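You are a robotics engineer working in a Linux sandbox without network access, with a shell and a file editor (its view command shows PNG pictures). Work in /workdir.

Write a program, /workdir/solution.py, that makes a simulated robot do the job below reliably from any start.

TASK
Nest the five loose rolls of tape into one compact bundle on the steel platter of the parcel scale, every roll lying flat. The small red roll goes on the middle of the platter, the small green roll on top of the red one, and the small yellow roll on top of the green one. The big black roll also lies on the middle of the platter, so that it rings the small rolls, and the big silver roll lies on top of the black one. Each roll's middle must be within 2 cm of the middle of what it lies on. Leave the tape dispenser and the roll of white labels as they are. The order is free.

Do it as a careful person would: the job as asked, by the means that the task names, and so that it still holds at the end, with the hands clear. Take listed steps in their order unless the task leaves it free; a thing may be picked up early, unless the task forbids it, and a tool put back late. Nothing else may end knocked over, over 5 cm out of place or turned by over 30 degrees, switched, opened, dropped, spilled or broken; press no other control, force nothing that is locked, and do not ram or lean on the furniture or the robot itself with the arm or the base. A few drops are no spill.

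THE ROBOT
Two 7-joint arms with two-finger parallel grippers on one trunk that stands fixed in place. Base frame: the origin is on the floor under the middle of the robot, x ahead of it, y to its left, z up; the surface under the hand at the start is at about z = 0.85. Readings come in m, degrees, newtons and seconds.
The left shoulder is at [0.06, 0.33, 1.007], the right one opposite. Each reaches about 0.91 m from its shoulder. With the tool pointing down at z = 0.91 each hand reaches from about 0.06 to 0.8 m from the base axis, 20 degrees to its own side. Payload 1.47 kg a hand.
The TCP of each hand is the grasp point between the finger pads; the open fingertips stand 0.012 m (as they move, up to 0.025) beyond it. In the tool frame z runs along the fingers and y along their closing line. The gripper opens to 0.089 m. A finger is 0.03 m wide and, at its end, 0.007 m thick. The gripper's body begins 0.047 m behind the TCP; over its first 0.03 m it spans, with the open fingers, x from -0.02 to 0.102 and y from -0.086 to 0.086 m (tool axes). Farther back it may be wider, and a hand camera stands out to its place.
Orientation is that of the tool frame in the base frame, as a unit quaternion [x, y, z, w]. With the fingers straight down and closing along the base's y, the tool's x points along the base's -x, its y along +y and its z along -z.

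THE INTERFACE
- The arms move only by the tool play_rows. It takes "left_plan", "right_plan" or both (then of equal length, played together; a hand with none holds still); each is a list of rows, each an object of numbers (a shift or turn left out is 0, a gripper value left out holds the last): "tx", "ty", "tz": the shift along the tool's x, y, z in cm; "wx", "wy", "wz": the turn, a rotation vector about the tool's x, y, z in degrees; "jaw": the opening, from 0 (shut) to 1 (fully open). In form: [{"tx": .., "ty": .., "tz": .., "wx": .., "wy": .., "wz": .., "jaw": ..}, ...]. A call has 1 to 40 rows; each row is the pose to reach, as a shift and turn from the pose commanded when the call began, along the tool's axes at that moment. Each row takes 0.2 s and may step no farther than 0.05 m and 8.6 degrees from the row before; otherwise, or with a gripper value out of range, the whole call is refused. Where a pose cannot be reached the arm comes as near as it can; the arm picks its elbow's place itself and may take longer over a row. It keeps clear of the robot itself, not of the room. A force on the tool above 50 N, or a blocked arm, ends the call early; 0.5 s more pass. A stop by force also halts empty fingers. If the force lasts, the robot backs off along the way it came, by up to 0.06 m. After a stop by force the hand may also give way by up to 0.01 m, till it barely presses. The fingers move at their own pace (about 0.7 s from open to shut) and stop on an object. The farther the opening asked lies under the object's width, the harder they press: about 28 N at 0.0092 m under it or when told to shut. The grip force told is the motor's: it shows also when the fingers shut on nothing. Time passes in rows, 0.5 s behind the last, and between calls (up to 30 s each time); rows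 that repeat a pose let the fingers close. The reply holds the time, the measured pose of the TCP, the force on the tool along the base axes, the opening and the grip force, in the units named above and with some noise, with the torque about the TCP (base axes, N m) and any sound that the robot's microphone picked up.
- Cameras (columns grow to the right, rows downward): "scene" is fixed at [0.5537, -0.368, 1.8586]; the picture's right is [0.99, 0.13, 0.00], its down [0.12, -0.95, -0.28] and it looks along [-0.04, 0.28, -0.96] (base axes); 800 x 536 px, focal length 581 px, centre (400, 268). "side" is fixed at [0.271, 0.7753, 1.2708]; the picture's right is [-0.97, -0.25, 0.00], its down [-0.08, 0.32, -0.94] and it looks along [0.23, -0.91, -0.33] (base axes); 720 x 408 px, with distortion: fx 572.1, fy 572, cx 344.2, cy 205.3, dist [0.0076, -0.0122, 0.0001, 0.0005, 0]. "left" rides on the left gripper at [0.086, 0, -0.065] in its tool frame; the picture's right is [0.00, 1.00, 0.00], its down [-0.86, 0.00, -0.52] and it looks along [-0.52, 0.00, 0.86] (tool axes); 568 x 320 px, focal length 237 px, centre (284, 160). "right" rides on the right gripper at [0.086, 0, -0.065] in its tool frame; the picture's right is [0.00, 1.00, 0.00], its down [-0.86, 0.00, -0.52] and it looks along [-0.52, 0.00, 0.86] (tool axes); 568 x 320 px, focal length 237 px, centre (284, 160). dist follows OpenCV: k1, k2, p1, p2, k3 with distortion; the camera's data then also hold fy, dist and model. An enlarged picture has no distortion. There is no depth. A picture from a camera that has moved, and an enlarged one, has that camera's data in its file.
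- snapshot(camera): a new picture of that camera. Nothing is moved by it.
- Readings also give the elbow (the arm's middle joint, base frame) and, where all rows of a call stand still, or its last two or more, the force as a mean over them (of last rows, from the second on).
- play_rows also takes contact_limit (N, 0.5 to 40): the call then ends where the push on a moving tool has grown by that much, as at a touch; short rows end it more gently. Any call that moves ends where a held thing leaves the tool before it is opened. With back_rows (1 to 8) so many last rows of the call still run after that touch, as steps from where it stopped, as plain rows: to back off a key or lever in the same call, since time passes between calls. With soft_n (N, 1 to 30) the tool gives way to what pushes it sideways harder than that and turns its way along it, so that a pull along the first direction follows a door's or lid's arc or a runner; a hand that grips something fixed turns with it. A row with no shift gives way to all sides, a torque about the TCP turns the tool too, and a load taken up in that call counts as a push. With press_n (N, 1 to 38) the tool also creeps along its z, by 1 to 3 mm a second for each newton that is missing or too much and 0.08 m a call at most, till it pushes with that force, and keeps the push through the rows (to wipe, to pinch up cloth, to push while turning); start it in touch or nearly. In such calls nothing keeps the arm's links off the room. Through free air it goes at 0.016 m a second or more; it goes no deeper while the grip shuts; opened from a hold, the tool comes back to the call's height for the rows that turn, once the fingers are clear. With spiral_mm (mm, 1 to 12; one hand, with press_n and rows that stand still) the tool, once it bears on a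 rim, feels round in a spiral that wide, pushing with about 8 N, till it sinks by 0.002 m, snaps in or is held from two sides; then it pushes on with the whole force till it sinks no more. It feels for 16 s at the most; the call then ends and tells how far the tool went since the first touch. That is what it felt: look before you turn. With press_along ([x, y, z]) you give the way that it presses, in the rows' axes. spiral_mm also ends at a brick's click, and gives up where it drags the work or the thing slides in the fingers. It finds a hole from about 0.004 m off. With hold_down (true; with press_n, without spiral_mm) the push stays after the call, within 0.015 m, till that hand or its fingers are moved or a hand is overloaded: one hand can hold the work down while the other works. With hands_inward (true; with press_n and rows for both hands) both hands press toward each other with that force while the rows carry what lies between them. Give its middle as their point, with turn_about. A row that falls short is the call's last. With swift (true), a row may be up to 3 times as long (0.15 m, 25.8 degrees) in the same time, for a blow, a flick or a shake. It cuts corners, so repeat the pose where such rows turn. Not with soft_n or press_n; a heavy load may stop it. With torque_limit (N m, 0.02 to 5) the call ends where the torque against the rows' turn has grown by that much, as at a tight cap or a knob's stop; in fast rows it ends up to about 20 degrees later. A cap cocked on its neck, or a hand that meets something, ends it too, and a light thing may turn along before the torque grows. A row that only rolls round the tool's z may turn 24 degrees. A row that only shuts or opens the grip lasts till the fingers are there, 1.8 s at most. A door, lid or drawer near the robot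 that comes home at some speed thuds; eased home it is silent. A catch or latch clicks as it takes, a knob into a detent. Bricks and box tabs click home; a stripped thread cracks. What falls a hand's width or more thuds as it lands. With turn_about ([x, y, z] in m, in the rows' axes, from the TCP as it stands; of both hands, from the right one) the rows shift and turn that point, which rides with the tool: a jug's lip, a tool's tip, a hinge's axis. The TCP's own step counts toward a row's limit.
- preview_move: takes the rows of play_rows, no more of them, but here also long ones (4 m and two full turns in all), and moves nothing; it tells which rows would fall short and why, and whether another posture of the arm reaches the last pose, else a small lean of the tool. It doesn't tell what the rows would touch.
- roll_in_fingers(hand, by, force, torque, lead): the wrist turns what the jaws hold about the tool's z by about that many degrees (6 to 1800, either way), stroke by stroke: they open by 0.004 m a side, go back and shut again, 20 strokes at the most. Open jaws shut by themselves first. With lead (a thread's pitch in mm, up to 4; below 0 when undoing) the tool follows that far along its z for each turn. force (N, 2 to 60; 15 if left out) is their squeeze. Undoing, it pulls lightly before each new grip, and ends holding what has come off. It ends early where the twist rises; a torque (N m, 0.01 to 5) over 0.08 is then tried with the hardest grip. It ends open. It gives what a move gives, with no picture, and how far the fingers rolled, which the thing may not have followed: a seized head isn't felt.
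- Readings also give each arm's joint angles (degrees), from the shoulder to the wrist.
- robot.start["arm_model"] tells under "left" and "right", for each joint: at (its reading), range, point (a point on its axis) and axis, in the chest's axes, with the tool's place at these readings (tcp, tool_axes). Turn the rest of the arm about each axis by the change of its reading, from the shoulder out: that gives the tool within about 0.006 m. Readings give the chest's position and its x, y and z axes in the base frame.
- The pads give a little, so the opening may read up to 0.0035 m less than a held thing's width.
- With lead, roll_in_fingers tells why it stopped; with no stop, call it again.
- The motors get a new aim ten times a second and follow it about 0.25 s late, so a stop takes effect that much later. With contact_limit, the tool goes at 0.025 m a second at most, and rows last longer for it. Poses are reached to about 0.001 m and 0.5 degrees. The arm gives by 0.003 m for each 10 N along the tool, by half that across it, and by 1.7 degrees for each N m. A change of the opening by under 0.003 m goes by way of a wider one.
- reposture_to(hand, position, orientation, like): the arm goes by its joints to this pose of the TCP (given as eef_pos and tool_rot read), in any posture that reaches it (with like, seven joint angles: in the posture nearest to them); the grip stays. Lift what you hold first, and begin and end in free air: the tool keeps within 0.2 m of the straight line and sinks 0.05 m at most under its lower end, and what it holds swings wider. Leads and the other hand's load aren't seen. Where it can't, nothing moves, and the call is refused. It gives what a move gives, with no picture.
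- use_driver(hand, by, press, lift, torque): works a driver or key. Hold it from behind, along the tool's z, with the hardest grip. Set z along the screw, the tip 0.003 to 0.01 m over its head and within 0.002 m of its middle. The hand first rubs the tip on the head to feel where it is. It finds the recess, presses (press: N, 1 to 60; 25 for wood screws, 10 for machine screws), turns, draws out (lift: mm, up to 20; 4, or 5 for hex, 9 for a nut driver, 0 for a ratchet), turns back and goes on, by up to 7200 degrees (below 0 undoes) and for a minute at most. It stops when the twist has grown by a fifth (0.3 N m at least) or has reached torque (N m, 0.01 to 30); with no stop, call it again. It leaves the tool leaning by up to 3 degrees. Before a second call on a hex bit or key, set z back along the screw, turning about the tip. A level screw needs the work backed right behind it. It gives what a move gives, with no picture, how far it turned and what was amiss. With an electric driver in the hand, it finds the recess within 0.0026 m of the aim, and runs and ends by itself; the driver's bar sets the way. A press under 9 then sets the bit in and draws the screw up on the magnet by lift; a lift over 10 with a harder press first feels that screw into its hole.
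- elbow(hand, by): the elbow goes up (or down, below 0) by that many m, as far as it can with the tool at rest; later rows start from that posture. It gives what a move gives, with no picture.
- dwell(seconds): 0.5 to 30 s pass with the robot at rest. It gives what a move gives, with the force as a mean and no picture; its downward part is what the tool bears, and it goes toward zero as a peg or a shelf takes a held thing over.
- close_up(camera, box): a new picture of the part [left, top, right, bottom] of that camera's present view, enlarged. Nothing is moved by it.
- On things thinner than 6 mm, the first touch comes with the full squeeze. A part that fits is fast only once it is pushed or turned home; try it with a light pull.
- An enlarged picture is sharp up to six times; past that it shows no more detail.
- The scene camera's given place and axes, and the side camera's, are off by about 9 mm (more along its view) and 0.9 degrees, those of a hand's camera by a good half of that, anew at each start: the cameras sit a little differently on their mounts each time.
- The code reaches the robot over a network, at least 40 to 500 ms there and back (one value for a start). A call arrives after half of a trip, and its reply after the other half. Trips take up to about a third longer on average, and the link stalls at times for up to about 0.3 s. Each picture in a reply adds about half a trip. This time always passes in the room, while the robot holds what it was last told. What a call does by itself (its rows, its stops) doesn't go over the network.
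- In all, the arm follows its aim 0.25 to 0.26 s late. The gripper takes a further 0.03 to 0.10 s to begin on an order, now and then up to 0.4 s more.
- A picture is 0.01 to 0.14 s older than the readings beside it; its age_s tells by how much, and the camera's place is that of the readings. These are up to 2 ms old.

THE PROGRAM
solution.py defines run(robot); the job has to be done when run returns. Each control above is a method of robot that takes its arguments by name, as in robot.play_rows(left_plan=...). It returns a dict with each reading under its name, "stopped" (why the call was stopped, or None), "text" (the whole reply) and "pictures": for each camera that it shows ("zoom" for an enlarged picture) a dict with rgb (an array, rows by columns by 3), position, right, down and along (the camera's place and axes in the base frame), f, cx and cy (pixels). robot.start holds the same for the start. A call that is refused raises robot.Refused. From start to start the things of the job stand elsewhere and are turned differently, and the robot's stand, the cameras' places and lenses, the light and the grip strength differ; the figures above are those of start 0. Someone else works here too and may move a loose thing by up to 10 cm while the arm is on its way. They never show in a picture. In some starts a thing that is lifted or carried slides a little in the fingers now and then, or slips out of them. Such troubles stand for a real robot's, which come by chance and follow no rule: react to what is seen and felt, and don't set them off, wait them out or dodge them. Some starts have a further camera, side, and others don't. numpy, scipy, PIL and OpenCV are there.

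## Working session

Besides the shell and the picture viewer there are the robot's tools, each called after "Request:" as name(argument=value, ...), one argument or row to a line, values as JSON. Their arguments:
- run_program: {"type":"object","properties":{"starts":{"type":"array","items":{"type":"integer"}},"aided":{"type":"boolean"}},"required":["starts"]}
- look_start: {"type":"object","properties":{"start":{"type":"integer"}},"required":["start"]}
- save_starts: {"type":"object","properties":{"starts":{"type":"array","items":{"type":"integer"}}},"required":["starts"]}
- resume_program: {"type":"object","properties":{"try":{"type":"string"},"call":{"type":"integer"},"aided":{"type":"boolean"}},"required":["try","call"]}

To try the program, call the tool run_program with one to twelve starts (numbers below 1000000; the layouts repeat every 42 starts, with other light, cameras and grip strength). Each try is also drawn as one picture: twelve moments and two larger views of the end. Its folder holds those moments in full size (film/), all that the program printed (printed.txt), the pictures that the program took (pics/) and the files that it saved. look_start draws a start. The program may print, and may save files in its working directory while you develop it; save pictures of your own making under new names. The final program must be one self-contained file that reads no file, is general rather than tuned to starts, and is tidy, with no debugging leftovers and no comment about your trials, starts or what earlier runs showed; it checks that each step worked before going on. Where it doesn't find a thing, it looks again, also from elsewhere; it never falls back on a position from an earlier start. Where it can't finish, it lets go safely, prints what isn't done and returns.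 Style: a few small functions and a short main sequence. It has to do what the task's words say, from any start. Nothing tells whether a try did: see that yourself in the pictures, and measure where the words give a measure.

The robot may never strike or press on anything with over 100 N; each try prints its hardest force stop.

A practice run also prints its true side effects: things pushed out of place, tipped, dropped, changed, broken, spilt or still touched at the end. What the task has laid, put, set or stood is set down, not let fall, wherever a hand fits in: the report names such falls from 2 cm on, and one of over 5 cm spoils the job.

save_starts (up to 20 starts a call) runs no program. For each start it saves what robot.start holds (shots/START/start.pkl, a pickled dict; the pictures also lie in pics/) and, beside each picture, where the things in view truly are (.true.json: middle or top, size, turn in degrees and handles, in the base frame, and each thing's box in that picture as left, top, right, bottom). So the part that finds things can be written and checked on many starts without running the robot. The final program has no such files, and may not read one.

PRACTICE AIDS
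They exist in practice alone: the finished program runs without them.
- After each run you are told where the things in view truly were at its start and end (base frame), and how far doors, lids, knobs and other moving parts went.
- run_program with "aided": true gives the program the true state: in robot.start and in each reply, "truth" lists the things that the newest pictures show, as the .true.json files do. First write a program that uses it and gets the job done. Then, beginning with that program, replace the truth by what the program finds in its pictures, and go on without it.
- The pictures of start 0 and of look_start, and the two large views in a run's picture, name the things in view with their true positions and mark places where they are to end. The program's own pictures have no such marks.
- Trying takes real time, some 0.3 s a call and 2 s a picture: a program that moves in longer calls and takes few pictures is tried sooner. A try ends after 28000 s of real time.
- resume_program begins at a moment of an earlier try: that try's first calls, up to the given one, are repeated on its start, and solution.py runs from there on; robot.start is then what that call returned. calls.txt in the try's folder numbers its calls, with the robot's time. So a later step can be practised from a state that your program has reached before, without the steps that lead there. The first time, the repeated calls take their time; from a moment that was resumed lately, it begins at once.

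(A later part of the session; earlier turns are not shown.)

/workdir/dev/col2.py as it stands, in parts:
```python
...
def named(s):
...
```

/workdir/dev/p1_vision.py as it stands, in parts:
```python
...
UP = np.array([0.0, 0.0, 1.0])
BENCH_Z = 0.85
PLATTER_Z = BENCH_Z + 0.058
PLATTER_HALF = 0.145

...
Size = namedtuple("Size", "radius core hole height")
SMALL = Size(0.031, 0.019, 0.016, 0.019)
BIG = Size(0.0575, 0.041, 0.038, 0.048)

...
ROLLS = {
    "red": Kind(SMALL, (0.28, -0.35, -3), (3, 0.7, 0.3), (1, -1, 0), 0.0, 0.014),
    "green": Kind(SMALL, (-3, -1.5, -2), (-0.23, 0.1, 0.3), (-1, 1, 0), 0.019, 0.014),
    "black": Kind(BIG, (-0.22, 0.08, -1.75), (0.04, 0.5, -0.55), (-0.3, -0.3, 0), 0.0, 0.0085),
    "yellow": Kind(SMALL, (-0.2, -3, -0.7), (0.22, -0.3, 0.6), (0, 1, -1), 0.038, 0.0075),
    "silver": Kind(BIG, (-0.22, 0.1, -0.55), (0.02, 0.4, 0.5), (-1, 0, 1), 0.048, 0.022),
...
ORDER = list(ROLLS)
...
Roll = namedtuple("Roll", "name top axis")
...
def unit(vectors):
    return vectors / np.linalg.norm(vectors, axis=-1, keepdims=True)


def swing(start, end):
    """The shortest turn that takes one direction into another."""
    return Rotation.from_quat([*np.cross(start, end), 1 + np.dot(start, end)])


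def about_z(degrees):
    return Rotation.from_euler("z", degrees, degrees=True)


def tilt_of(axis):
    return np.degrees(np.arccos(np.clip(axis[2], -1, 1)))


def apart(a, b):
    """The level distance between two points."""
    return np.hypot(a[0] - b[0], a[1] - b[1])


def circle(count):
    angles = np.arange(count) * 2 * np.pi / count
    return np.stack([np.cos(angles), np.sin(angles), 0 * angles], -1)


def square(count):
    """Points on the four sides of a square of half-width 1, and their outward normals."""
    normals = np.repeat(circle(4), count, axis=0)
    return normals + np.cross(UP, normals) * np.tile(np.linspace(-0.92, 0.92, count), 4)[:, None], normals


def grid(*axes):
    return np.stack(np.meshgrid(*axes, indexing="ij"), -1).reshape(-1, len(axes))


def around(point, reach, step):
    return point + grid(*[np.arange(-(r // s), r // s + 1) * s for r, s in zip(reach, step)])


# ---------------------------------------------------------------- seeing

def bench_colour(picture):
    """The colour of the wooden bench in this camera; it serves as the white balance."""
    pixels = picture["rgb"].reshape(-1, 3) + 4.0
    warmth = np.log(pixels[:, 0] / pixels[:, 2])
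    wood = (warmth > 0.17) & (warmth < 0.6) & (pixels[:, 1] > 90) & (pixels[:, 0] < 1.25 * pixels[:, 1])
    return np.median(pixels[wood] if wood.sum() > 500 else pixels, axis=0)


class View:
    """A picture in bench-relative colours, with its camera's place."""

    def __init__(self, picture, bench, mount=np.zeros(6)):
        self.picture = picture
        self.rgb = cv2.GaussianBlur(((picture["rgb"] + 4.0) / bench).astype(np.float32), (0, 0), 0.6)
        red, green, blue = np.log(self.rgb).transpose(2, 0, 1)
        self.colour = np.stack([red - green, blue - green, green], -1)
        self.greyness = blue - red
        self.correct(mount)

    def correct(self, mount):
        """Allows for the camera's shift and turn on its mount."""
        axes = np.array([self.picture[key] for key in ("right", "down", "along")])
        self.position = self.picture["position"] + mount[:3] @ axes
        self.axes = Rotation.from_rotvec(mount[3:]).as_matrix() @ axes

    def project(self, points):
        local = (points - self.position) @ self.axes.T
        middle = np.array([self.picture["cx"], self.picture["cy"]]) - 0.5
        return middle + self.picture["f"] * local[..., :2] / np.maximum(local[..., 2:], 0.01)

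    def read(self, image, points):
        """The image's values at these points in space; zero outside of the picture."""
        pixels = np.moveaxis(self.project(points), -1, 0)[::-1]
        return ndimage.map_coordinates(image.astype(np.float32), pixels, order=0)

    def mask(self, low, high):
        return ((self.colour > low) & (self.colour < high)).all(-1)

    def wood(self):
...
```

```bash
cd /workdir; python3 - <<'E'
s=open('dev/p1_vision.py').read()
s=s[:s.index("# ---------------------------------------------------------------- seeing")]
s+='''# ---------------------------------------------------------------- seeing

class View:
    """A picture with its camera's place. Colours count relative to that of the wooden bench."""

    def __init__(self, picture, bench=None, mount=np.zeros(6)):
        self.picture = picture
        self.correct(mount)
        rgb = cv2.GaussianBlur(picture["rgb"].astype(np.float32), (0, 0), 0.6) + 4
        self.bench = self.bench_colour(rgb) if bench is None else bench
        self.rgb = rgb / self.bench
        red, green, blue = np.log(self.rgb).transpose(2, 0, 1)
        self.colour = np.stack([red - green, blue - green, green], -1)
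        self.greyness = blue - red

    def bench_colour(self, rgb):
        points = grid(np.arange(0.4, 0.95, 0.01), np.arange(-0.55, 0.65, 0.01), [BENCH_Z])
        red, green, blue = samples = np.array([self.read(rgb[..., k], points) for k in range(3)])
        wood = (red > 1.12 * blue) & (green > 70)
        return np.median(samples[:, wood], axis=1) if wood.sum() > 50 else np.array([204.0, 184.0, 146.0])

    def correct(self, mount):
        """Allows for the camera's shift and turn on its mount."""
        axes = np.array([self.picture[key] for key in ("right", "down", "along")])
        self.position = self.picture["position"] + mount[:3] @ axes
        self.axes = Rotation.from_rotvec(mount[3:]).as_matrix() @ axes

    def project(self, points):
        local = (points - self.position) @ self.axes.T
        middle = np.array([self.picture["cx"], self.picture["cy"]]) - 0.5
        return middle + self.picture["f"] * local[..., :2] / np.maximum(local[..., 2:], 0.01)

    def read(self, image, points):
        """The image's values at these points in space; zero outside of the picture."""
        return sample(image, self.project(points), order=0)

    def mask(self, low, high):
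        return ((self.colour > low) & (self.colour < high)).all(-1)

    def wood(self):
        return self.mask((-0.07, -0.2, -0.7), (0.1, 0.1, 0.5))

    def edges(self, image, points, normals, axis, reach):
        """Finds where the image falls most steeply along each normal, within reach of its point.

        Returns a function that tells by how many pixels moved points miss the edges found."""
        start = self.project(points)
        along = unit(self.project(points + 1e-4 * np.cross(axis, normals)) - start)
        across = along[:, ::-1] * [1, -1]
        span = ((self.project(points + reach * normals) - start) * across).sum(-1)
        across = across * np.sign(span)[:, None]
        steps = np.linspace(-1, 1, 41) * np.maximum(abs(span), 2.0)[:, None]
        behind, ahead = (sample(image, start[:, None] + (steps + lead)[..., None] * across[:, None], 1, np.nan)
                         for lead in (-0.7, 0.7))
        fall = np.nan_to_num(behind - ahead)
        peak, strength = fall.argmax(1, keepdims=True), fall.max(1, keepdims=True)
        weights = np.maximum(fall - 0.6 * strength, 1e-9) * (abs(steps - np.take_along_axis(steps, peak, 1)) < 2)
        found = start + across * np.average(steps, 1, weights)[:, None]
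        clear = ((peak % 40 > 0) & (strength > max(0.015, 0.3 * np.percentile(strength, 75))))[:, 0]
        return lambda moved: ((self.project(moved) - found) * across).sum(-1)[clear]


def sample(image, pixels, order, outside=0.0):
    return ndimage.map_coordinates(image.astype(np.float32), np.moveaxis(pixels, -1, 0)[::-1], order=order, cval=outside)


def solve(misses, start, spreads):
    """The robust least-squares fit of some values, each held loosely at its start."""
    def residuals(steps):
        return np.concatenate([misses(start + steps * spreads), 0.3 * steps])
    return start + spreads * least_squares(residuals, 0 * start, loss="soft_l1", f_scale=0.3).x


def ring_scores(view, name, tops, axis):
    """How much the picture looks like this roll's face at each of the given places."""
    size, tape = ROLLS[name].size, view.mask(ROLLS[name].low, ROLLS[name].high)
    rays = swing(UP, axis).apply(circle(20))

    def share(*radii):
        return np.mean([view.read(tape, tops + radius * ray) for radius in radii for ray in rays], axis=0)

    width = size.radius - size.core
    return (share(size.core + 0.25 * width, size.core + 0.75 * width)
            - 0.7 * share(size.hole + 0.001, 0.7 * size.hole) - 0.4 * share(size.radius + 0.35 * width))


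def fit_roll(view, roll):
    """Fits the three circles of a roll's face to the picture. Returns the roll and the share of them seen."""
    kind = ROLLS[roll.name]
    tape = view.rgb @ np.array(kind.contrast, np.float32)
    circles = ((tape, kind.size.radius, 1), (tape, kind.size.core, -1), (view.rgb[..., 1], kind.size.hole, -1))
    base = swing(UP, roll.axis)

    def frame(values):
        turn = base * Rotation.from_rotvec([*values[3:], 0])
        return values[:3], turn.apply(circle(72)), turn.apply(UP)

    def misses(values):
        top, rays, _ = frame(values)
        return np.concatenate([miss(top + radius * rays) for miss, (_, radius, _) in zip(found, circles)])

    values = np.array([*roll.top, 0, 0])
    for reach in (0.005, 0.0035, 0.002, 0.0015):
        top, rays, axis = frame(values)
        found = [view.edges(image, top + radius * rays, side * rays, axis, reach) for image, radius, side in circles]
        values = solve(misses, values, np.array([0.01, 0.01, 0.01, 0.05, 0.05]))
    top, _, axis = frame(values)
    return Roll(roll.name, top, axis), (abs(misses(values)) < 0.7).sum() / (3 * 72)


def find_roll(view, name, tops, axes=(UP,)):
    """The roll, if the picture shows it near one of the given places and lying one of the given ways."""
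    guesses = []
    for axis in axes:
        scores = ring_scores(view, name, tops, axis)
        guesses.append((scores.max(), Roll(name, tops[scores.argmax()], axis)))
    guesses.sort(key=lambda guess: -guess[0])
    fits = [fit_roll(view, roll) for score, roll in guesses[:4] if score > 0.3]
    roll, seen = max(fits, key=lambda fit: fit[1], default=(None, 0))
    return roll if seen > 0.45 else None


def platter_points(place, points):
    return about_z(np.degrees(place[2])).apply(points) + [place[0], place[1], PLATTER_Z]


def spot_platter(view, middles):
    """The place (x, y, turn) where a grey square lies in the wood's surroundings, and how well it fits."""
    sides, _ = square(7)
    wood = view.wood()
    grey = view.greyness > 0.16
    best = (0, None)
    for turn in np.radians(np.arange(-20, 21, 5)):
        def share(image, half):
            return np.mean([view.read(image, middles + offset) for offset in platter_points([0, 0, turn], half * sides)], axis=0)
        scores = share(grey, PLATTER_HALF - 0.008) + share(grey, 0.06) + share(wood, PLATTER_HALF + 0.012) + share(wood, PLATTER_HALF + 0.035)
        if scores.max() > best[0]:
            best = (scores.max(), np.array([*middles[scores.argmax(), :2], turn]))
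    return best[1], best[0] / 4


def fit_platter(views, place):
    """Fits the platter's place and the camera's error on its mount to pictures taken from several sides."""
    sides, normals = square(40)

    def misses(values):
        for view in views:
            view.correct(values[3:])
        return np.concatenate([miss(platter_points(values, PLATTER_HALF * sides)) for miss in found])

    values = np.array([*place, *np.zeros(6)])
    for reach in (0.02, 0.008, 0.003, 0.002):
        points, outward = platter_points(values, PLATTER_HALF * sides), about_z(np.degrees(values[2])).apply(normals)
        found = [view.edges(view.greyness, points, outward, UP, reach) for view in views]
        values = solve(misses, values, np.array([0.03, 0.03, 0.1, 0.004, 0.004, 0.004, 0.007, 0.007, 0.007]))
    return values[:3], values[3:], (abs(misses(values)) < 0.7).sum() / (len(sides) * len(views))
'''
open('dev/p1_vision.py','w').write(s)
E
cat > dev/t_scene.py <<'E'
import sys,pickle,time; sys.path.insert(0,'dev')
from p1_vision import *
np.set_printoptions(precision=1,suppress=True)
N=pickle.load(open('dev/named.pkl','rb'))
for s in range(20):
    d=pickle.load(open(f'shots/{s}/start.pkl','rb')); t0=time.time()
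    v=View(d['pictures']['scene'])
    pl,sc=spot_platter(v,grid(np.arange(.3,1.0,.01),np.arange(-.6,.6,.01),[0]))
    o=f"{s} pl {(pl[:2]-N[s]['platter'][:2])*1000} {np.degrees(pl[2]):.0f} {sc:.2f} |"
    for n in ORDER:
        tops=grid(np.arange(.15,1.1,.005),np.arange(-.6,.8,.005),[BENCH_Z+ROLLS[n].size.height])
        S=ring_scores(v,n,tops,UP); b=tops[S.argmax()]
        other=S[np.hypot(*(tops-N[s][n])[:,:2].T)>.06].max()
        r,q=fit_roll(v,Roll(n,b,UP))
        o+=f" {n[0]} {apart(b,N[s][n])*1000:.0f} {S.max():.2f}/{other:.2f} q{q:.2f}"
    print(o,round(time.time()-t0,1))
E
python3 dev/t_scene.py
```

```text
0 pl [20.  0.] 0 0.92 | r 18 1.00/0.20 q0.88 g 20 0.82/0.16 q0.89 b 20 0.83/0.25 q0.89 y 22 0.87/0.17 q0.73 s 27 0.73/0.32 q0.88 8.8
1 pl [20. 10.] 0 0.90 | r 19 0.96/0.15 q0.94 g 16 0.80/0.17 q0.94 b 18 1.00/0.25 q0.92 y 16 0.85/0.16 q0.83 s 20 0.78/0.28 q0.96 10.3
2 pl [0. 0.] 0 0.90 | r 12 0.93/0.22 q0.97 g 12 0.90/0.20 q0.97 b 8 0.81/0.31 q0.92 y 13 0.88/0.15 q0.82 s 17 0.77/0.30 q0.98 10.1
3 pl [10. 10.] 0 0.84 | r 15 0.94/0.17 q0.90 g 14 0.80/0.16 q0.95 b 19 1.00/0.31 q1.00 y 14 1.00/0.16 q0.81 s 15 0.88/0.27 q0.98 9.0
4 pl [-10.   0.] 0 0.88 | r 11 0.83/0.15 q0.94 g 11 0.98/0.17 q0.98 b 8 0.92/0.32 q0.89 y 17 0.86/0.16 q0.78 s 12 0.86/0.32 q0.97 9.6
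5 pl [-10.  10.] 0 0.89 | r 16 0.90/0.20 q1.00 g 13 0.80/0.22 q0.98 b 15 1.00/0.27 q0.88 y 14 1.00/0.14 q0.83 s 16 0.82/0.37 q0.93 29.7
6 pl [20. 20.] -5 0.88 | r 28 0.86/0.18 q0.86 g 24 0.73/0.16 q0.94 b 26 1.00/0.23 q0.93 y 25 0.88/0.18 q0.70 s 26 0.93/0.29 q0.89 18.2
7 pl [-10.   0.] -5 0.86 | r 8 0.95/0.15 q0.82 g 11 0.83/0.13 q0.91 b 8 1.00/0.36 q0.99 y 9 0.93/0.15 q0.78 s 11 0.89/0.27 q0.93 6.9
8 pl [  0. -10.] 0 0.90 | r 5 0.80/0.18 q0.93 g 11 0.77/0.18 q0.98 b 14 0.98/0.27 q0.89 y 12 0.93/0.17 q0.77 s 19 0.84/0.36 q0.91 32.6
9 pl [ 0. 10.] 0 0.89 | r 9 0.65/0.15 q0.81 g 10 0.83/0.20 q0.99 b 15 0.86/0.31 q0.89 y 10 0.93/0.12 q0.77 s 14 0.84/0.22 q0.89 16.6
10 pl [10.  0.] 0 0.89 | r 9 0.98/0.24 q0.93 g 6 0.82/0.01 q0.94 b 6 0.93/0.27 q0.88 y 12 0.95/0.17 q0.62 s 16 0.80/0.30 q0.90 6.7
11 pl [-20.   0.] 0 0.88 | r 10 1.00/0.16 q0.95 g 12 0.88/0.20 q0.98 b 7 1.00/0.26 q0.90 y 10 0.90/0.15 q0.78 s 8 0.85/0.25 q0.96 23.2
12 pl [10. 10.] 0 0.87 | r 17 0.77/0.24 q0.87 g 17 0.85/0.14 q0.91 b 22 1.00/0.27 q0.89 y 17 1.00/0.16 q0.70 s 18 0.90/0.34 q0.96 22.5
13 pl [-10.  10.] 0 0.89 | r 14 0.81/0.20 q0.93 g 15 0.60/0.20 q0.97 b 16 0.98/0.29 q0.89 y 14 0.91/0.16 q0.89 s 14 0.84/0.30 q0.94 5.8
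14 pl [ 0. 10.] 0 0.91 | r 17 0.92/0.18 q0.96 g 16 0.82/0.13 q0.98 b 17 0.88/0.25 q0.90 y 17 0.90/0.16 q0.77 s 20 0.76/0.29 q0.91 11.0
15 pl [-20. -30.] 0 0.83 | r 25 0.77/0.16 q0.79 g 22 0.75/0.16 q0.94 b 20 0.98/0.25 q0.78 y 25 0.72/0.16 q0.83 s 23 0.86/0.30 q0.88 30.9
16 pl [-20.  20.] 0 0.81 | r 14 0.67/0.17 q0.91 g 19 0.81/0.16 q0.99 b 284 0.73/0.73 q0.76 y 17 0.67/0.16 q0.60 s 314 0.95/0.95 q0.94 9.3
17 pl [-10.  20.] 0 0.90 | r 24 0.88/0.16 q0.88 g 21 0.80/0.20 q0.84 b 25 0.98/0.23 q0.91 y 24 0.88/0.16 q0.81 s 27 0.74/0.33 q0.97 15.7
18 pl [-20.   0.] 0 0.87 | r 18 0.80/0.16 q0.93 g 20 0.79/0.20 q0.96 b 9 0.93/0.26 q0.79 y 18 0.73/0.13 q0.71 s 16 0.86/0.25 q0.95 29.0
19 pl [-20.  10.] 0 0.88 | r 14 0.98/0.16 q0.88 g 14 0.82/0.18 q0.97 b 369 0.94/0.94 q0.89 y 15 0.94/0.15 q0.82 s 384 0.78/0.78 q0.98 6.0
```

```bash
cd /workdir; python3 - <<'E'
import pickle
N=pickle.load(open('dev/named.pkl','rb'))
for s in (16,19): N[s]['black'],N[s]['silver']=N[s]['silver'],N[s]['black']
pickle.dump(N,open('dev/named.pkl','wb'))
s=open('dev/p1_vision.py').read()
s=s.replace('''        return sample(image, self.project(points), order=0)
''','''        column, row = np.moveaxis(np.rint(self.project(points)).astype(int), -1, 0)
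        height, width = image.shape
        return image[row % height, column % width] * ((row >= 0) & (row < height) & (column >= 0) & (column < width))

    def share(self, mask, places, offsets):
        """For each place, the share of the offsets from it that fall into the mask."""
        return np.mean([self.read(mask, places + offset) for offset in offsets], axis=0)
''')
s=s.replace('''        behind, ahead = (sample(image, start[:, None] + (steps + lead)[..., None] * across[:, None], 1, np.nan)
                         for lead in (-0.7, 0.7))
''','''        pixels = start[:, None] + np.array([steps - 0.7, steps + 0.7])[..., None] * across[:, None]
        behind, ahead = ndimage.map_coordinates(image, [pixels[..., 1], pixels[..., 0]], order=1, cval=np.nan)
''')
a=s.index("def sample("); b=s.index("def solve(")
s=s[:a]+s[b:]
a=s.index("def ring_scores("); b=s.index("def fit_roll(")
s=s[:a]+'''def spot_roll(view, name, tops, axis):
    """Of the given places, the one that looks most like this roll's face, and how much so (up to 1)."""
    size, tape = ROLLS[name].size, view.mask(ROLLS[name].low, ROLLS[name].high)
    rays, width = swing(UP, axis).apply(circle(20)), size.radius - size.core
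    tops = tops[view.share(tape, tops, (size.core + 0.5 * width) * rays[::4]) > 0.3]
    if not len(tops):
        return None, 0
    weights = {size.core + 0.25 * width: 0.5, size.core + 0.75 * width: 0.5,
               size.hole + 0.001: -0.35, 0.7 * size.hole: -0.35, size.radius + 0.35 * width: -0.4}
    scores = sum(weight * view.share(tape, tops, radius * rays) for radius, weight in weights.items())
    return Roll(name, tops[scores.argmax()], axis), scores.max()


'''+s[b:]
a=s.index("    guesses = []"); b=s.index("    roll, seen = max(fits")
s=s[:a]+'''    guesses = sorted((spot_roll(view, name, tops, axis) for axis in axes), key=lambda guess: -guess[1])
    fits = [fit_roll(view, roll) for roll, score in guesses[:4] if score > 0.3]
'''+s[b:]
a=s.index("def spot_platter("); b=s.index("def fit_platter(")
s=s[:a]+'''def spot_platter(view, middles):
    """The place (x, y, turn) that looks most like a grey square amid wood, and how much so (up to 1)."""
    sides, _ = square(5)
    wood, grey = view.wood(), view.greyness > 0.16
    middles = middles[view.share(grey, middles, 0.1 * circle(6)) > 0.5]
    best = (None, 0)
    for turn in (-16, -8, 0, 8, 16) if len(middles) else ():
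        scores = sum(view.share(mask, middles, about_z(turn).apply(sides) * (PLATTER_HALF + out)) / 4
                     for mask, out in ((grey, -0.06), (grey, -0.008), (wood, 0.012), (wood, 0.035)))
        if scores.max() > best[1]:
            best = (np.array([*middles[scores.argmax(), :2], np.radians(turn)]), scores.max())
    return best


'''+s[b:]
open('dev/p1_vision.py','w').write(s)
t=open('dev/t_scene.py').read()
t=t.replace(",[0]))",",[PLATTER_Z]))").replace("S=ring_scores(v,n,tops,UP); b=tops[S.argmax()]","r,S=spot_roll(v,n,tops,UP); b=r.top; S=np.array(S)").replace("other=S[np.hypot(*(tops-N[s][n])[:,:2].T)>.06].max()","other=spot_roll(v,n,tops[np.hypot(*(tops-N[s][n])[:,:2].T)>.06],UP)[1]")
open('dev/t_scene.py','w').write(t)
E
export OMP_NUM_THREADS=1 OPENBLAS_NUM_THREADS=1; python3 dev/t_scene.py | sed -n '1,2p;7,8p;16,20p'
cat > dev/t_hand.py <<'E'
import sys,pickle,time; sys.path.insert(0,'dev')
from p1_vision import *
np.set_printoptions(precision=1,suppress=True)
log=pickle.load(open('runs/003_start0/log.pkl','rb'))
snaps=[r for t,r in log if t=='snap' and 'right' in r['pictures']]
bench=View(log[2][1]['pictures']['scene']).bench
v0=View(snaps[2]['pictures']['right']); bench=v0.bench; print(bench)
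for ids in ((1,2,3),(2,3),(1,2),(1,3)):
    t0=time.time()
    vs=[View(snaps[i]['pictures']['right'],bench) for i in ids]
    pl,sc=spot_platter(vs[0],around(np.array([.62,-.26,PLATTER_Z]),(.05,.05,0),(.005,.005,1)))
    place,mount,q=fit_platter(vs,pl)
    print(ids,pl*1000,round(sc,2),place*1000,mount[:3]*1000,np.degrees(mount[3:])*10,q,time.time()-t0)
    if len(ids)==2 and ids[0]==2: M=mount
for k,r in enumerate(snaps):
    v=View(r['pictures']['right'],bench,M); o=''
    for t in r['truth']:
        if t['name'] not in('duct tape','insulating tape'): continue
        c=np.array(t['centre']); c[2]+=t['size'][2]/2
        uv=v.project(c)
        if not(0<uv[0]<568 and 0<uv[1]<320): continue
        for n in ORDER:
            if (ROLLS[n].size is BIG)!=(t['name']=='duct tape'): continue
            t0=time.time()
            f=find_roll(v,n,around(c+[.002,.001,.003],(.012,.012,.01),(.004,.004,.01)))
            if f is not None: o+=f" | {n} {(f.top-c)*1000} t{tilt_of(f.axis):.1f}/{t['tilt']} q{fit_roll(v,f)[1]:.2f} d{np.linalg.norm(c-v.position):.2f}"
    print(k,o)
E
python3 dev/t_hand.py
```

```text
0 pl [ 20. -10.] 0 0.91 | r 18 1.00/0.20 q0.88 g 20 0.82/0.11 q0.89 b 20 0.83/0.25 q0.89 y 22 0.87/0.13 q0.73 s 27 0.73/0.32 q0.88 2.1
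1 pl [10. 10.] 0 0.90 | r 19 0.96/0.15 q0.94 g 16 0.80/0.11 q0.94 b 18 1.00/0.25 q0.92 y 16 0.85/0.13 q0.83 s 20 0.78/0.28 q0.96 2.2
6 pl [20. 20.] 0 0.89 | r 28 0.86/0.18 q0.86 g 24 0.73/0.14 q0.94 b 26 1.00/0.23 q0.93 y 25 0.88/0.11 q0.70 s 26 0.93/0.29 q0.89 7.4
7 pl [-10.   0.] 0 0.88 | r 8 0.95/0.14 q0.82 g 11 0.83/0.00 q0.91 b 8 1.00/0.36 q0.99 y 9 0.93/0.00 q0.78 s 11 0.90/0.27 q0.93 6.7
15 pl [-20. -30.] 0 0.85 | r 25 0.77/0.12 q0.79 g 22 0.75/0.06 q0.94 b 20 0.97/0.25 q0.78 y 25 0.72/0.13 q0.83 s 23 0.86/0.30 q0.88 6.9
16 pl [-10.  10.] -8 0.81 | r 14 0.67/0.17 q0.91 g 19 0.80/0.08 q0.99 b 13 0.72/0.18 q0.76 y 17 0.67/0.12 q0.60 s 19 0.95/0.23 q0.94 8.4
17 pl [-20.  20.] 0 0.90 | r 24 0.88/0.11 q0.88 g 21 0.80/0.11 q0.84 b 25 0.98/0.22 q0.91 y 24 0.89/0.11 q0.81 s 27 0.74/0.32 q0.97 6.3
18 pl [-30.   0.] 0 0.88 | r 18 0.79/0.11 q0.93 g 20 0.79/0.14 q0.96 b 9 0.93/0.26 q0.79 y 18 0.73/0.08 q0.71 s 16 0.86/0.24 q0.95 8.7
19 pl [-10.  10.] 0 0.89 | r 14 0.97/0.15 q0.88 g 14 0.82/0.15 q0.97 b 13 0.94/0.31 q0.89 y 15 0.94/0.00 q0.82 s 13 0.78/0.33 q0.98 3.7
[163.9 145.3 108.7]
(1, 2, 3) [ 570. -270.    0.] 0.62 [ 566.  -269.9    4.9] [ 1.5 -2.7 13.1] [4.5 3.1 1.5] 0.25625 0.372525691986084
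(2, 3) [ 615. -275.    0.] 0.71 [ 614.2 -269.7    0.2] [-0.3 -0.  19.7] [ 1.8  0.8 -0.1] 0.559375 0.2683737277984619
(1, 2) [ 570. -270.    0.] 0.62 [ 566.3 -269.5    4.4] [ 3.  -3.  12.9] [4.4 5.7 2.9] 0.284375 0.30095934867858887
(1, 3) [ 570. -270.    0.] 0.62 [ 569.5 -273.3    5.9] [ 2.8 -5.5 11.3] [ 4.3 -0.   0.2] 0.2875 0.29011011123657227
0  | red [-1.3  0.9  0.3] t1.4/0 q0.61 d0.29 | yellow [  0.3 -11.8   0.5] t0.6/0 q0.73 d0.41
1  | red [ 1.7  0.2 -2.6] t0.7/0 q0.83 d0.40 | green [  0.2 -10.2   6.3] t3.4/0 q0.63 d0.37 | yellow [  5.5 -10.3  -1.1] t1.4/0 q0.80 d0.52
2  | red [ 9.2 -3.   0.7] t1.1/0 q0.72 d0.38
3  | red [9.9 2.3 3.6] t0.9/0 q0.66 d0.38 | green [ 2.4  2.  -4. ] t2.4/0 q0.72 d0.41 | silver [  3.9  15.8 -15.4] t0.3/0 q0.62 d0.68
4  | red [0.9 1.4 0.9] t2.7/0 q0.67 d0.18
5  | red [ 1.2  2.  -2.5] t0.3/0 q0.67 d0.13
6  | red [ 1.5  2.7 -6.6] t0.4/0 q0.65 d0.09
7  | red [ 3.2  0.  -5.4] t0.7/0 q0.58 d0.09 | black [-3.6 -0.  -8.2] t1.4/0 q0.56 d0.45
8  | red [ 2.9  0.3 -5.4] t0.7/0 q0.63 d0.09
9  | red [ 2.7 -0.4  0.7] t0.6/0 q0.63 d0.15 | black [  3.3   6.4 -10.6] t0.6/0 q0.50 d0.44
10  | green [ 2.3  3.9 -7.5] t14.4/0 q0.45 d0.19 | yellow [12.3 -3.9 -0.1] t0.6/0 q0.74 d0.32
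11  | green [ 2.8  0.2 -1.8] t0.8/0 q0.67 d0.13 | yellow [15.5 -6.2 -1. ] t0.4/0 q0.71 d0.29
12 
13  | red [ 2.4 -0.4  0.7] t0.5/0 q0.54 d0.16 | green [ 2.9 -0.8 -5.7] t0.4/0 q0.58 d0.09 | black [-0.6  3.  -9.9] t0.9/0 q0.63 d0.45
14  | green [ 3.6 -0.5 -6.2] t0.5/0 q0.63 d0.09
15  | green [ 4.6  0.1 19.2] t1.1/0 q0.67 d0.16 | green [ 2.6 -0.9  0.2] t1.1/0 q0.67 d0.15 | black [  4.3   7.7 -12.2] t0.7/0 q0.49 d0.45
16  | black [  4.2   2.9 -11.1] t0.2/0 q0.83 d0.22
17  | black [  4.1   3.5 -10.2] t0.4/0 q0.80 d0.15
18  | black [  4.1   4.  -10.9] t0.3/0 q0.71 d0.10
19  | black [  3.5   3.9 -10.7] t0.4/0 q0.61 d0.11
20  | black [  4.3   4.1 -11.1] t0.5/0 q0.56 d0.10
21  | black [  1.9   3.6 -10.4] t2.3/2 q0.56 d0.11
22  | black [  3.3   4.8 -11.3] t0.7/0 q0.68 d0.22 | silver [  4.1   4.8 -12.1] t0.6/0 q0.94 d0.32
23  | black [ -3.9  -1.6 -11.2] t0.5/0 q0.85 d0.17 | yellow [ 8.9 -1.7 -3.6] t0.7/0 q0.76 d0.36
24  | black [ -4.8  -1.4 -11.2] t0.5/0 q0.66 d0.11
25  | black [ -4.7  -0.6 -10.6] t0.7/0 q0.66 d0.11 | yellow [ 8.5 -1.2 -5.6] t1.2/0 q0.74 d0.34
26  | green [ 3.1 19.6 21. ] t1.4/0 q0.75 d0.35 | green [ 1.  18.3  1.9] t1.4/0 q0.75 d0.34 | black [ -5.   -1.5 -10.4] t0.7/0 q0.56 d0.11
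27  | black [ -0.1   5.4 -10.7] t0.6/1 q0.69 d0.11 | yellow [ 5.3 -4.5 -4.4] t1.8/0 q0.75 d0.51
28  | green [ 2.3 -0.3 14.1] t0.4/0 q0.63 d0.13 | green [ 0.3 -1.3 -4.9] t0.4/0 q0.63 d0.12 | black [  0.8   6.2 -11.2] t0.1/0 q0.71 d0.11
29  | green [ 1.6 -0.6 20.9] t2.8/0 q0.62 d0.19 | green [-0.4 -1.6  1.9] t2.8/0 q0.62 d0.18 | black [ -0.3   6.1 -11.1] t0.5/0 q0.89 d0.17 | yellow [ 5.  -4.3 -3.5] t1.9/0 q0.93 d0.51
30  | yellow [1.4 1.5 2. ] t1.6/0 q0.69 d0.19
31  | yellow [ 1.3  1.8 -1.9] t0.5/0 q0.64 d0.14
32  | yellow [ 1.1  2.4 -6.3] t0.6/0 q0.67 d0.10
33  | black [  2.7   5.6 -11. ] t0.5/0 q0.61 d0.14 | yellow [ 3.2 -0.5 -6. ] t0.7/0 q0.65 d0.10
34  | yellow [ 3.1 -3.3 27.8] t0.7/0 q0.67 d0.12 | yellow [ 3.1 -0.3 -6.2] t0.7/0 q0.67 d0.10
35  | yellow [ 5.4  0.3 36.5] t1.3/0 q0.69 d0.18 | yellow [ 3.4 -0.6 17.2] t1.3/0 q0.69 d0.16 | black [  2.5   5.6 -10.8] t0.5/0 q0.84 d0.16 | yellow [ 2.4  0.4 -1.8] t1.3/0 q0.69 d0.15
```

```bash
cd /workdir; export OMP_NUM_THREADS=1 OPENBLAS_NUM_THREADS=1; cat > dev/t_dim.py <<'E'
import sys,pickle,time; sys.path.insert(0,'dev')
from p1_vision import *
np.set_printoptions(precision=2,suppress=True)
log=pickle.load(open('runs/003_start0/log.pkl','rb'))
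snaps=[r for t,r in log if t=='snap' and 'right' in r['pictures']]
bench=View(snaps[0]['pictures']['right']).bench
obs=[]
use={'red':[0,1,2,3,4,5,7,8,9],'green':[11,13,14,29],'yellow':[0,1,11,23,30,31,32,33],'black':[16,17,18,19,22,23,24,26,27,29,35],'silver':[22]}
for n,ks in use.items():
  for k in ks:
    r=snaps[k]; v=View(r['pictures']['right'],bench); best=None
    for t in r['truth']:
        if t['name']!=('duct tape' if ROLLS[n].size is BIG else 'insulating tape'): continue
        c=np.array(t['centre']); c[2]+=t['size'][2]/2
        f=find_roll(v,n,around(c,(.012,.012,.01),(.004,.004,.01)))
        if f is not None and (best is None or np.linalg.norm(f.top-c)<best[0]): best=(np.linalg.norm(f.top-c),c,f)
    _,c,f=best; kind=ROLLS[n]; tape=v.rgb@np.array(kind.contrast,'f'); rays=swing(UP,f.axis).apply(circle(72))
    ms=[v.edges(im,f.top+R*rays,s*rays,f.axis,.003) for im,R,s in((tape,kind.size.radius,1),(tape,kind.size.core,-1),(v.rgb[...,1],kind.size.hole,-1))]
    obs.append((n,v,c,ms))
def res(x):
    o=[]
    for n,v,c,ms in obs:
        v.correct(x[:6]); R=x[6+3*ORDER.index(n):][:3]
        o+=[m(c+r*circle(72)) for m,r in zip(ms,R)]
    return np.concatenate(o)
x0=np.r_[np.zeros(6),np.concatenate([ROLLS[n].size[:3] for n in ORDER])]
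x=least_squares(res,x0,loss='soft_l1',f_scale=.3,x_scale=.001).x
print(x[:3]*1000,np.degrees(x[3:6]),x[6:].reshape(5,3)*1000,np.median(abs(res(x))))
for i in(1,2,3,7,9,29):
    v=View(snaps[i]['pictures']['right'],bench,x[:6]); sides,normals=square(40); o=[]
    for k in range(4):
        S,Nn=sides[k*40:k*40+40],normals[k*40:k*40+40]
        P=np.array([.61,-.27,.908]); m=v.edges(v.greyness,P+.15*S,Nn,UP,.015)
        if len(m(P+.15*S))>5: o.append(least_squares(lambda h:m(P+.15*S+(h-.15)*Nn),[.15],loss='soft_l1',f_scale=.3,x_scale=.001).x[0]*1000)
        else: o.append(0)
    print(i,np.array(o))
E
python3 dev/t_dim.py
```

```text
[3.05 1.37 8.54] [0.14 0.52 0.2 ] [[31.17 20.44 17.2 ]
 [31.14 20.47 17.21]
 [57.36 41.   37.76]
 [31.04 20.42 17.18]
 [57.33 40.24 37.7 ]] 0.6073193121896647
1 [  0.   148.23 147.48 147.84]
2 [155.22   0.   146.08 148.23]
3 [154.17 149.16 146.35   0.  ]
7 [147.88 155.15 145.85   0.  ]
9 [149.44 150.31 146.29   0.  ]
29 [148.17 148.39 146.63 146.84]
```

```bash
cd /workdir; python3 - <<'E'
import cv2,numpy as np
def c(n,x,y): return cv2.resize(cv2.imread(f'runs/003_start0/pics/{n}_right.png')[y:y+40,x:x+50],None,fx=6,fy=6,interpolation=0)
cv2.imwrite('pics/a.png',np.vstack([np.hstack([c('010',140,60),c('010',170,170),c('010',360,165),c('010',405,30),c('007',400,60)]),np.hstack([c('013',120,20),c('013',165,170),c('013',395,60),c('025',50,70),c('025',480,40)])]))
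E
```

```text
(no output)
```

View /workdir/pics/a.png

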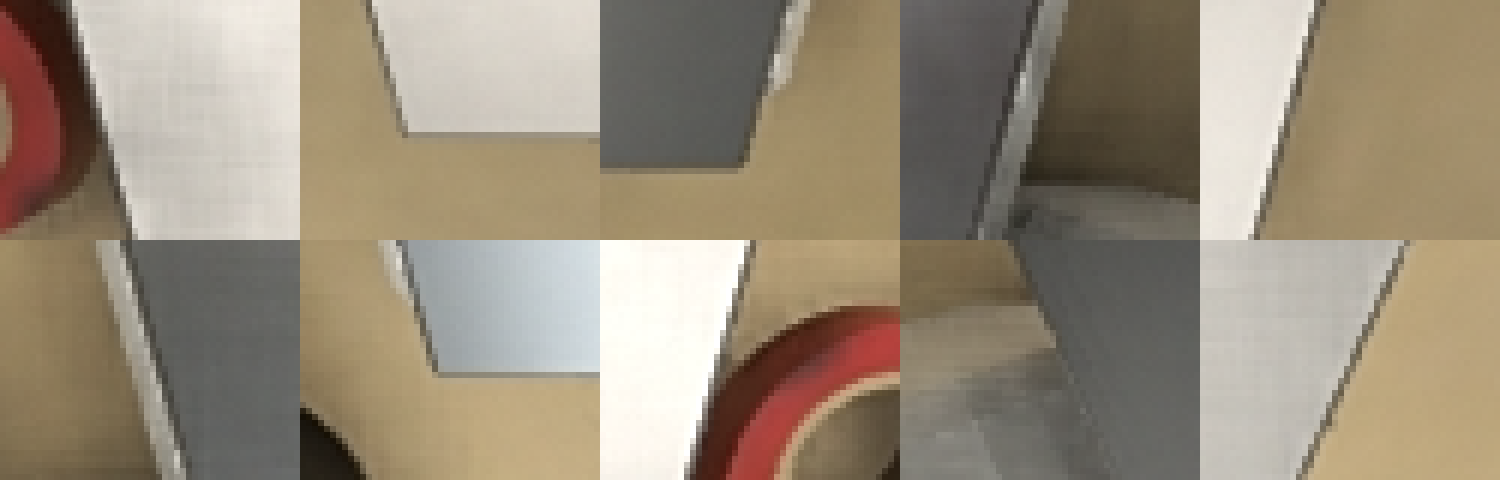

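```bash
cd /workdir; python3 - <<'E'
s=open('dev/p1_vision.py').read()
s=s.replace("PLATTER_HALF = 0.145","PLATTER_HALF = 0.1475").replace("Size(0.031, 0.019, 0.016, 0.019)","Size(0.031, 0.0204, 0.0172, 0.019)").replace("Size(0.0575, 0.041, 0.038, 0.048)","Size(0.0575, 0.0408, 0.0378, 0.048)")
a=s.index("        steps = np.linspace(-1, 1, 41)"); b=s.index("        return lambda moved")
s=s[:a]+'''        span = np.clip(abs(span), 2, 80)[:, None]
        steps = np.arange(-span.max(), span.max(), 0.25)
        pixels = start[:, None] + np.array([[steps - 0.7], [steps + 0.7]])[..., None] * across[:, None]
        behind, ahead = ndimage.map_coordinates(image, [pixels[..., 1], pixels[..., 0]], order=1, cval=np.nan)
        fall = np.nan_to_num(behind - ahead) * (abs(steps) < span)
        peak, strength = steps[fall.argmax(1)][:, None], fall.max(1, keepdims=True)
        weights = np.maximum(fall - 0.6 * strength, 1e-9) * (abs(steps - peak) < 2)
        found = start + across * (weights @ steps / weights.sum(1))[:, None]
        clear = ((abs(peak) < span - 0.3) & (strength > max(0.015, 0.3 * np.percentile(strength, 75))))[:, 0]
'''+s[b:]
s=s.replace('''    """Points on the four sides of a square of half-width 1, and their outward normals."""
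    normals = np.repeat(circle(4), count, axis=0)
    return normals + np.cross(UP, normals) * np.tile(np.linspace(-0.92, 0.92, count), 4)[:, None], normals
''','''    """Points on the left, near and right side of a square of half-width 1, and their outward normals."""
    normals = np.repeat(circle(4)[1:], count, axis=0)
    return normals + np.cross(UP, normals) * np.tile(np.linspace(-0.92, 0.92, count), 3)[:, None], normals
''')
s=s.replace("for reach in (0.02, 0.008, 0.003, 0.002):","for reach in (0.05, 0.02, 0.008, 0.003, 0.002):").replace("0.004, 0.004, 0.004, 0.007","0.004, 0.004, 0.008, 0.007")
open('dev/p1_vision.py','w').write(s)
t=open('dev/t_hand.py').read()
t=t.replace("v0=View(snaps[2]","v0=View(snaps[0]").replace("pl,sc=spot_platter(vs[0],around(np.array([.62,-.26,PLATTER_Z]),(.05,.05,0),(.005,.005,1)))","pl,sc=np.array([.64,-.25,.12]),0").replace("len(ids)==2 and ids[0]==2","len(ids)==3")
t=t.replace("if f is not None: o+=","if f is not None and np.linalg.norm(f.top-c)<.012 and np.linalg.norm(c-v.position)<.3: o+=")
open('dev/t_hand.py','w').write(t)
E
export OMP_NUM_THREADS=1 OPENBLAS_NUM_THREADS=1; python3 dev/t_hand.py;  python3 dev/t_scene.py | cut -c1-32 | paste - - - -
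```

```text
[192.5 170.2 129.7]
(1, 2, 3) [ 640. -250.  120.] 0 [ 611.5 -269.6    9.9] [ 1.3 -1.5  8.1] [4.3 1.3 5.5] 0.6083333333333333 0.78102707862854
(2, 3) [ 640. -250.  120.] 0 [ 605.6 -269.6    0.2] [-0.9 -2.6 -6.1] [ 3.  -0.2 -0.2] 0.575 0.460613489151001
(1, 2) [ 640. -250.  120.] 0 [ 611.3 -269.3    4.5] [ 2.3 -0.2  8.7] [2.2 4.4 3.2] 0.6625 0.6110022068023682
(1, 3) [ 640. -250.  120.] 0 [ 611.5 -269.9    3.6] [ 2.9 -2.2  8. ] [5.2 4.7 2.4] 0.6333333333333333 0.8689124584197998
0  | red [ 1.5  0.2 -1.7] t1.8/0 q0.99 d0.30
1 
2 
3 
4  | red [ 2.4  0.4 -0.7] t0.7/0 q0.98 d0.19
5  | red [ 2.2  0.6 -1.2] t0.5/0 q0.96 d0.14
6  | red [ 2.7  0.9 -1.5] t0.3/0 q0.87 d0.10
7  | red [ 1.5 -1.4 -0.6] t0.5/0 q0.80 d0.11
8  | red [ 1.1 -1.  -0.5] t0.6/0 q0.84 d0.11
9  | red [ 1.3 -1.4  0.4] t0.8/0 q0.90 d0.16
10  | green [ 1.2 -0.9 -1.2] t0.7/0 q0.98 d0.20
11  | green [ 1.4 -0.8 -0.6] t0.3/0 q0.95 d0.14
12 
13  | red [ 1.1 -1.3 -0.7] t0.6/0 q0.72 d0.17 | green [ 1.2 -2.2 -0.3] t0.2/0 q0.63 d0.10
14  | green [ 1.8 -1.9 -0.8] t0.3/0 q0.74 d0.10
15  | green [ 1.6 -1.2 -0.7] t0.9/0 q0.83 d0.16
16  | black [2.3 0.1 0.7] t0.5/0 q0.83 d0.23
17  | black [2.6 0.8 1.9] t0.5/0 q0.79 d0.16
18  | black [2.7 1.5 1.1] t0.7/0 q0.71 d0.11
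19  | black [2.3 1.3 1.2] t0.9/0 q0.61 d0.11
20  | black [3.2 1.4 0.7] t1.0/0 q0.56 d0.11
21  | black [1.2 0.8 1.5] t1.5/2 q0.57 d0.12
22  | black [2.  1.4 0.4] t1.2/0 q0.67 d0.23
23  | black [ 2.2  0.8 -1. ] t0.6/0 q0.87 d0.18
24  | black [ 1.9  0.9 -1.3] t0.5/0 q0.66 d0.12
25  | black [ 1.8  1.7 -0.7] t0.6/0 q0.66 d0.12
26  | black [ 1.5  0.8 -0.4] t0.6/0 q0.55 d0.12
27  | black [ 1.6 -1.6 -0.8] t0.9/1 q0.69 d0.12
28  | green [ 2.1 -1.3 -1. ] t0.6/0 q0.79 d0.13 | black [ 2.5 -0.7 -1.3] t0.4/0 q0.71 d0.12
29  | green [ 1.6 -0.9 -0.1] t0.7/0 q0.93 d0.19 | black [ 1.6 -0.3 -1. ] t0.5/0 q0.89 d0.18
30  | yellow [ 1.9  0.5 -0.9] t0.5/0 q0.92 d0.20
31  | yellow [ 2.2  0.4 -0.8] t0.4/0 q0.87 d0.15
32  | yellow [ 2.3  0.7 -1.7] t0.4/0 q0.84 d0.11
33  | black [ 1.1 -1.3 -1.3] t0.8/0 q0.61 d0.15 | yellow [ 1.4 -1.7 -1.4] t0.6/0 q0.82 d0.11
34  | yellow [ 1.3 -1.6 -1.5] t0.5/0 q0.81 d0.11
35  | black [ 1.  -1.3 -1. ] t0.6/0 q0.83 d0.17 | yellow [ 1.2 -1.5 -0.4] t0.7/0 q0.93 d0.16
0 pl [ 20. -10.] 0 0.97 | r 18 1	1 pl [10. 10.] 0 0.98 | r 19 0.9	2 pl [0. 0.] 0 0.98 | r 12 0.93/	3 pl [20. 10.] 0 0.90 | r 15 0.9
4 pl [0. 0.] 0 0.97 | r 8 0.77/0	5 pl [-10.   0.] 0 0.97 | r 16 0	6 pl [20. 20.] 0 0.98 | r 28 0.8	7 pl [0. 0.] 0 0.98 | r 8 0.98/0
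8 pl [ 10. -10.] 0 0.98 | r 5 0.	9 pl [ 0. 10.] 0 0.98 | r 9 0.68	10 pl [0. 0.] 0 0.98 | r 9 1.00/	11 pl [-20.   0.] 0 0.98 | r 10 
12 pl [10.  0.] -8 0.92 | r 17 0	13 pl [-10.  10.] 0 0.95 | r 14 	14 pl [ 0. 10.] 0 0.97 | r 17 0.	15 pl [-10. -30.] 0 0.92 | r 25 
16 pl [-10. -10.] 0 0.90 | r 14 	17 pl [-10.  20.] 0 0.98 | r 24 	18 pl [-20.   0.] 0 0.95 | r 18 	19 pl [-10.  10.] 0 0.95 | r 14 
```

```bash
cd /workdir; export OMP_NUM_THREADS=1 OPENBLAS_NUM_THREADS=1; cat > dev/t_cal.py <<'E'
import sys,pickle,time; sys.path.insert(0,'dev')
import p1_vision as V
from p1_vision import *
np.set_printoptions(precision=1,suppress=True)
log=pickle.load(open('runs/003_start0/log.pkl','rb'))
snaps=[r for t,r in log if t=='snap' and 'right' in r['pictures']]
bench=View(snaps[0]['pictures']['right']).bench
use={'red':[4,5,7,9],'green':[11,13],'yellow':[31,33],'black':[17,23,27]}
for half,dz in((.1475,0),(.1485,.001),(.149,.002),(.15,.003),(.15,.004),(.149,.003)):
  for ids in ((1,2,3),(0,1,2,3)):
    V.PLATTER_HALF=half; V.PLATTER_Z=.908-dz
    vs=[View(snaps[i]['pictures']['right'],bench) for i in ids]
    place,M,q=fit_platter(vs,np.array([.63,-.26,.0])); E=[]
    for n,ks in use.items():
      for k in ks:
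        r=snaps[k]; v=View(r['pictures']['right'],bench,M); es=[]
        for t in r['truth']:
            if t['name']!=('duct tape' if ROLLS[n].size is BIG else 'insulating tape'): continue
            c=np.array(t['centre']); c[2]+=t['size'][2]/2
            f=find_roll(v,n,c[None])
            if f is not None: es.append(Rotation.from_quat(r['state']['right_tool_rot']).inv().apply(f.top-c))
        E.append(min(es,key=np.linalg.norm))
    print(half,dz,ids,place*1000,M[:3]*1000,np.degrees(M[3:])*10,round(q,2),'err',np.mean(E,0)*1000,np.std(E,0)*1000)
E
python3 dev/t_cal.py
```

```text
0.1475 0 (1, 2, 3) [ 611.5 -269.6    9.9] [ 1.3 -1.5  8.1] [4.3 1.2 5.5] 0.61 err [ 2.  -0.7  0.7] [0.6 0.7 0.5]
0.1475 0 (0, 1, 2, 3) [ 611.4 -269.7   -1.1] [ 1.  -2.3  7.6] [5.5 2.7 0.1] 0.54 err [ 2.8 -1.5  0.5] [0.6 0.7 0.5]
0.1485 0.001 (1, 2, 3) [ 611.6 -269.6    9.4] [ 1.2 -1.3  7.2] [4.  1.2 5.2] 0.61 err [ 2.3 -0.8 -0.1] [0.6 0.7 0.5]
0.1485 0.001 (0, 1, 2, 3) [ 611.6 -269.7   -0.5] [ 1.1 -0.1  7.7] [2.3 2.9 0.4] 0.55 err [ 1.5 -1.4 -0.1] [0.6 0.7 0.5]
0.149 0.002 (1, 2, 3) [ 611.6 -269.6    9.1] [ 1.2 -1.4  7.2] [3.9 1.2 5. ] 0.62 err [ 2.5 -0.8 -0. ] [0.6 0.7 0.5]
0.149 0.002 (0, 1, 2, 3) [ 611.8 -269.6   -0.1] [1.1 0.7 8.2] [0.8 2.7 0.6] 0.54 err [ 0.8 -1.4  0.2] [0.7 0.7 0.5]
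0.15 0.003 (1, 2, 3) [ 611.7 -269.6    8.5] [ 1.1 -1.2  6.3] [3.7 1.3 4.7] 0.62 err [ 2.8 -0.9 -0.9] [0.6 0.7 0.5]
0.15 0.003 (0, 1, 2, 3) [ 612.  -269.6    0.5] [0.5 2.5 8.3] [-1.7  1.8  0.7] 0.51 err [-0.4 -1.7 -0.2] [0.8 0.7 0.5]
0.15 0.004 (1, 2, 3) [ 611.7 -269.6    8.6] [ 1.1 -1.8  7.1] [3.7 1.2 4.7] 0.62 err [ 2.9 -0.9  0.1] [0.6 0.7 0.5]
0.15 0.004 (0, 1, 2, 3) [ 612.  -269.6    0.5] [0.5 2.  9.2] [-1.7  1.8  0.8] 0.51 err [-0.4 -1.7  0.8] [0.8 0.7 0.5]
0.149 0.003 (1, 2, 3) [ 611.6 -269.6    9.2] [ 1.2 -2.   8. ] [3.9 1.2 5.1] 0.62 err [ 2.5 -0.8  1. ] [0.6 0.7 0.5]
0.149 0.003 (0, 1, 2, 3) [ 611.8 -269.6   -0.1] [1.1 0.2 9. ] [0.8 2.7 0.7] 0.54 err [ 0.8 -1.4  1.2] [0.7 0.7 0.5]
```

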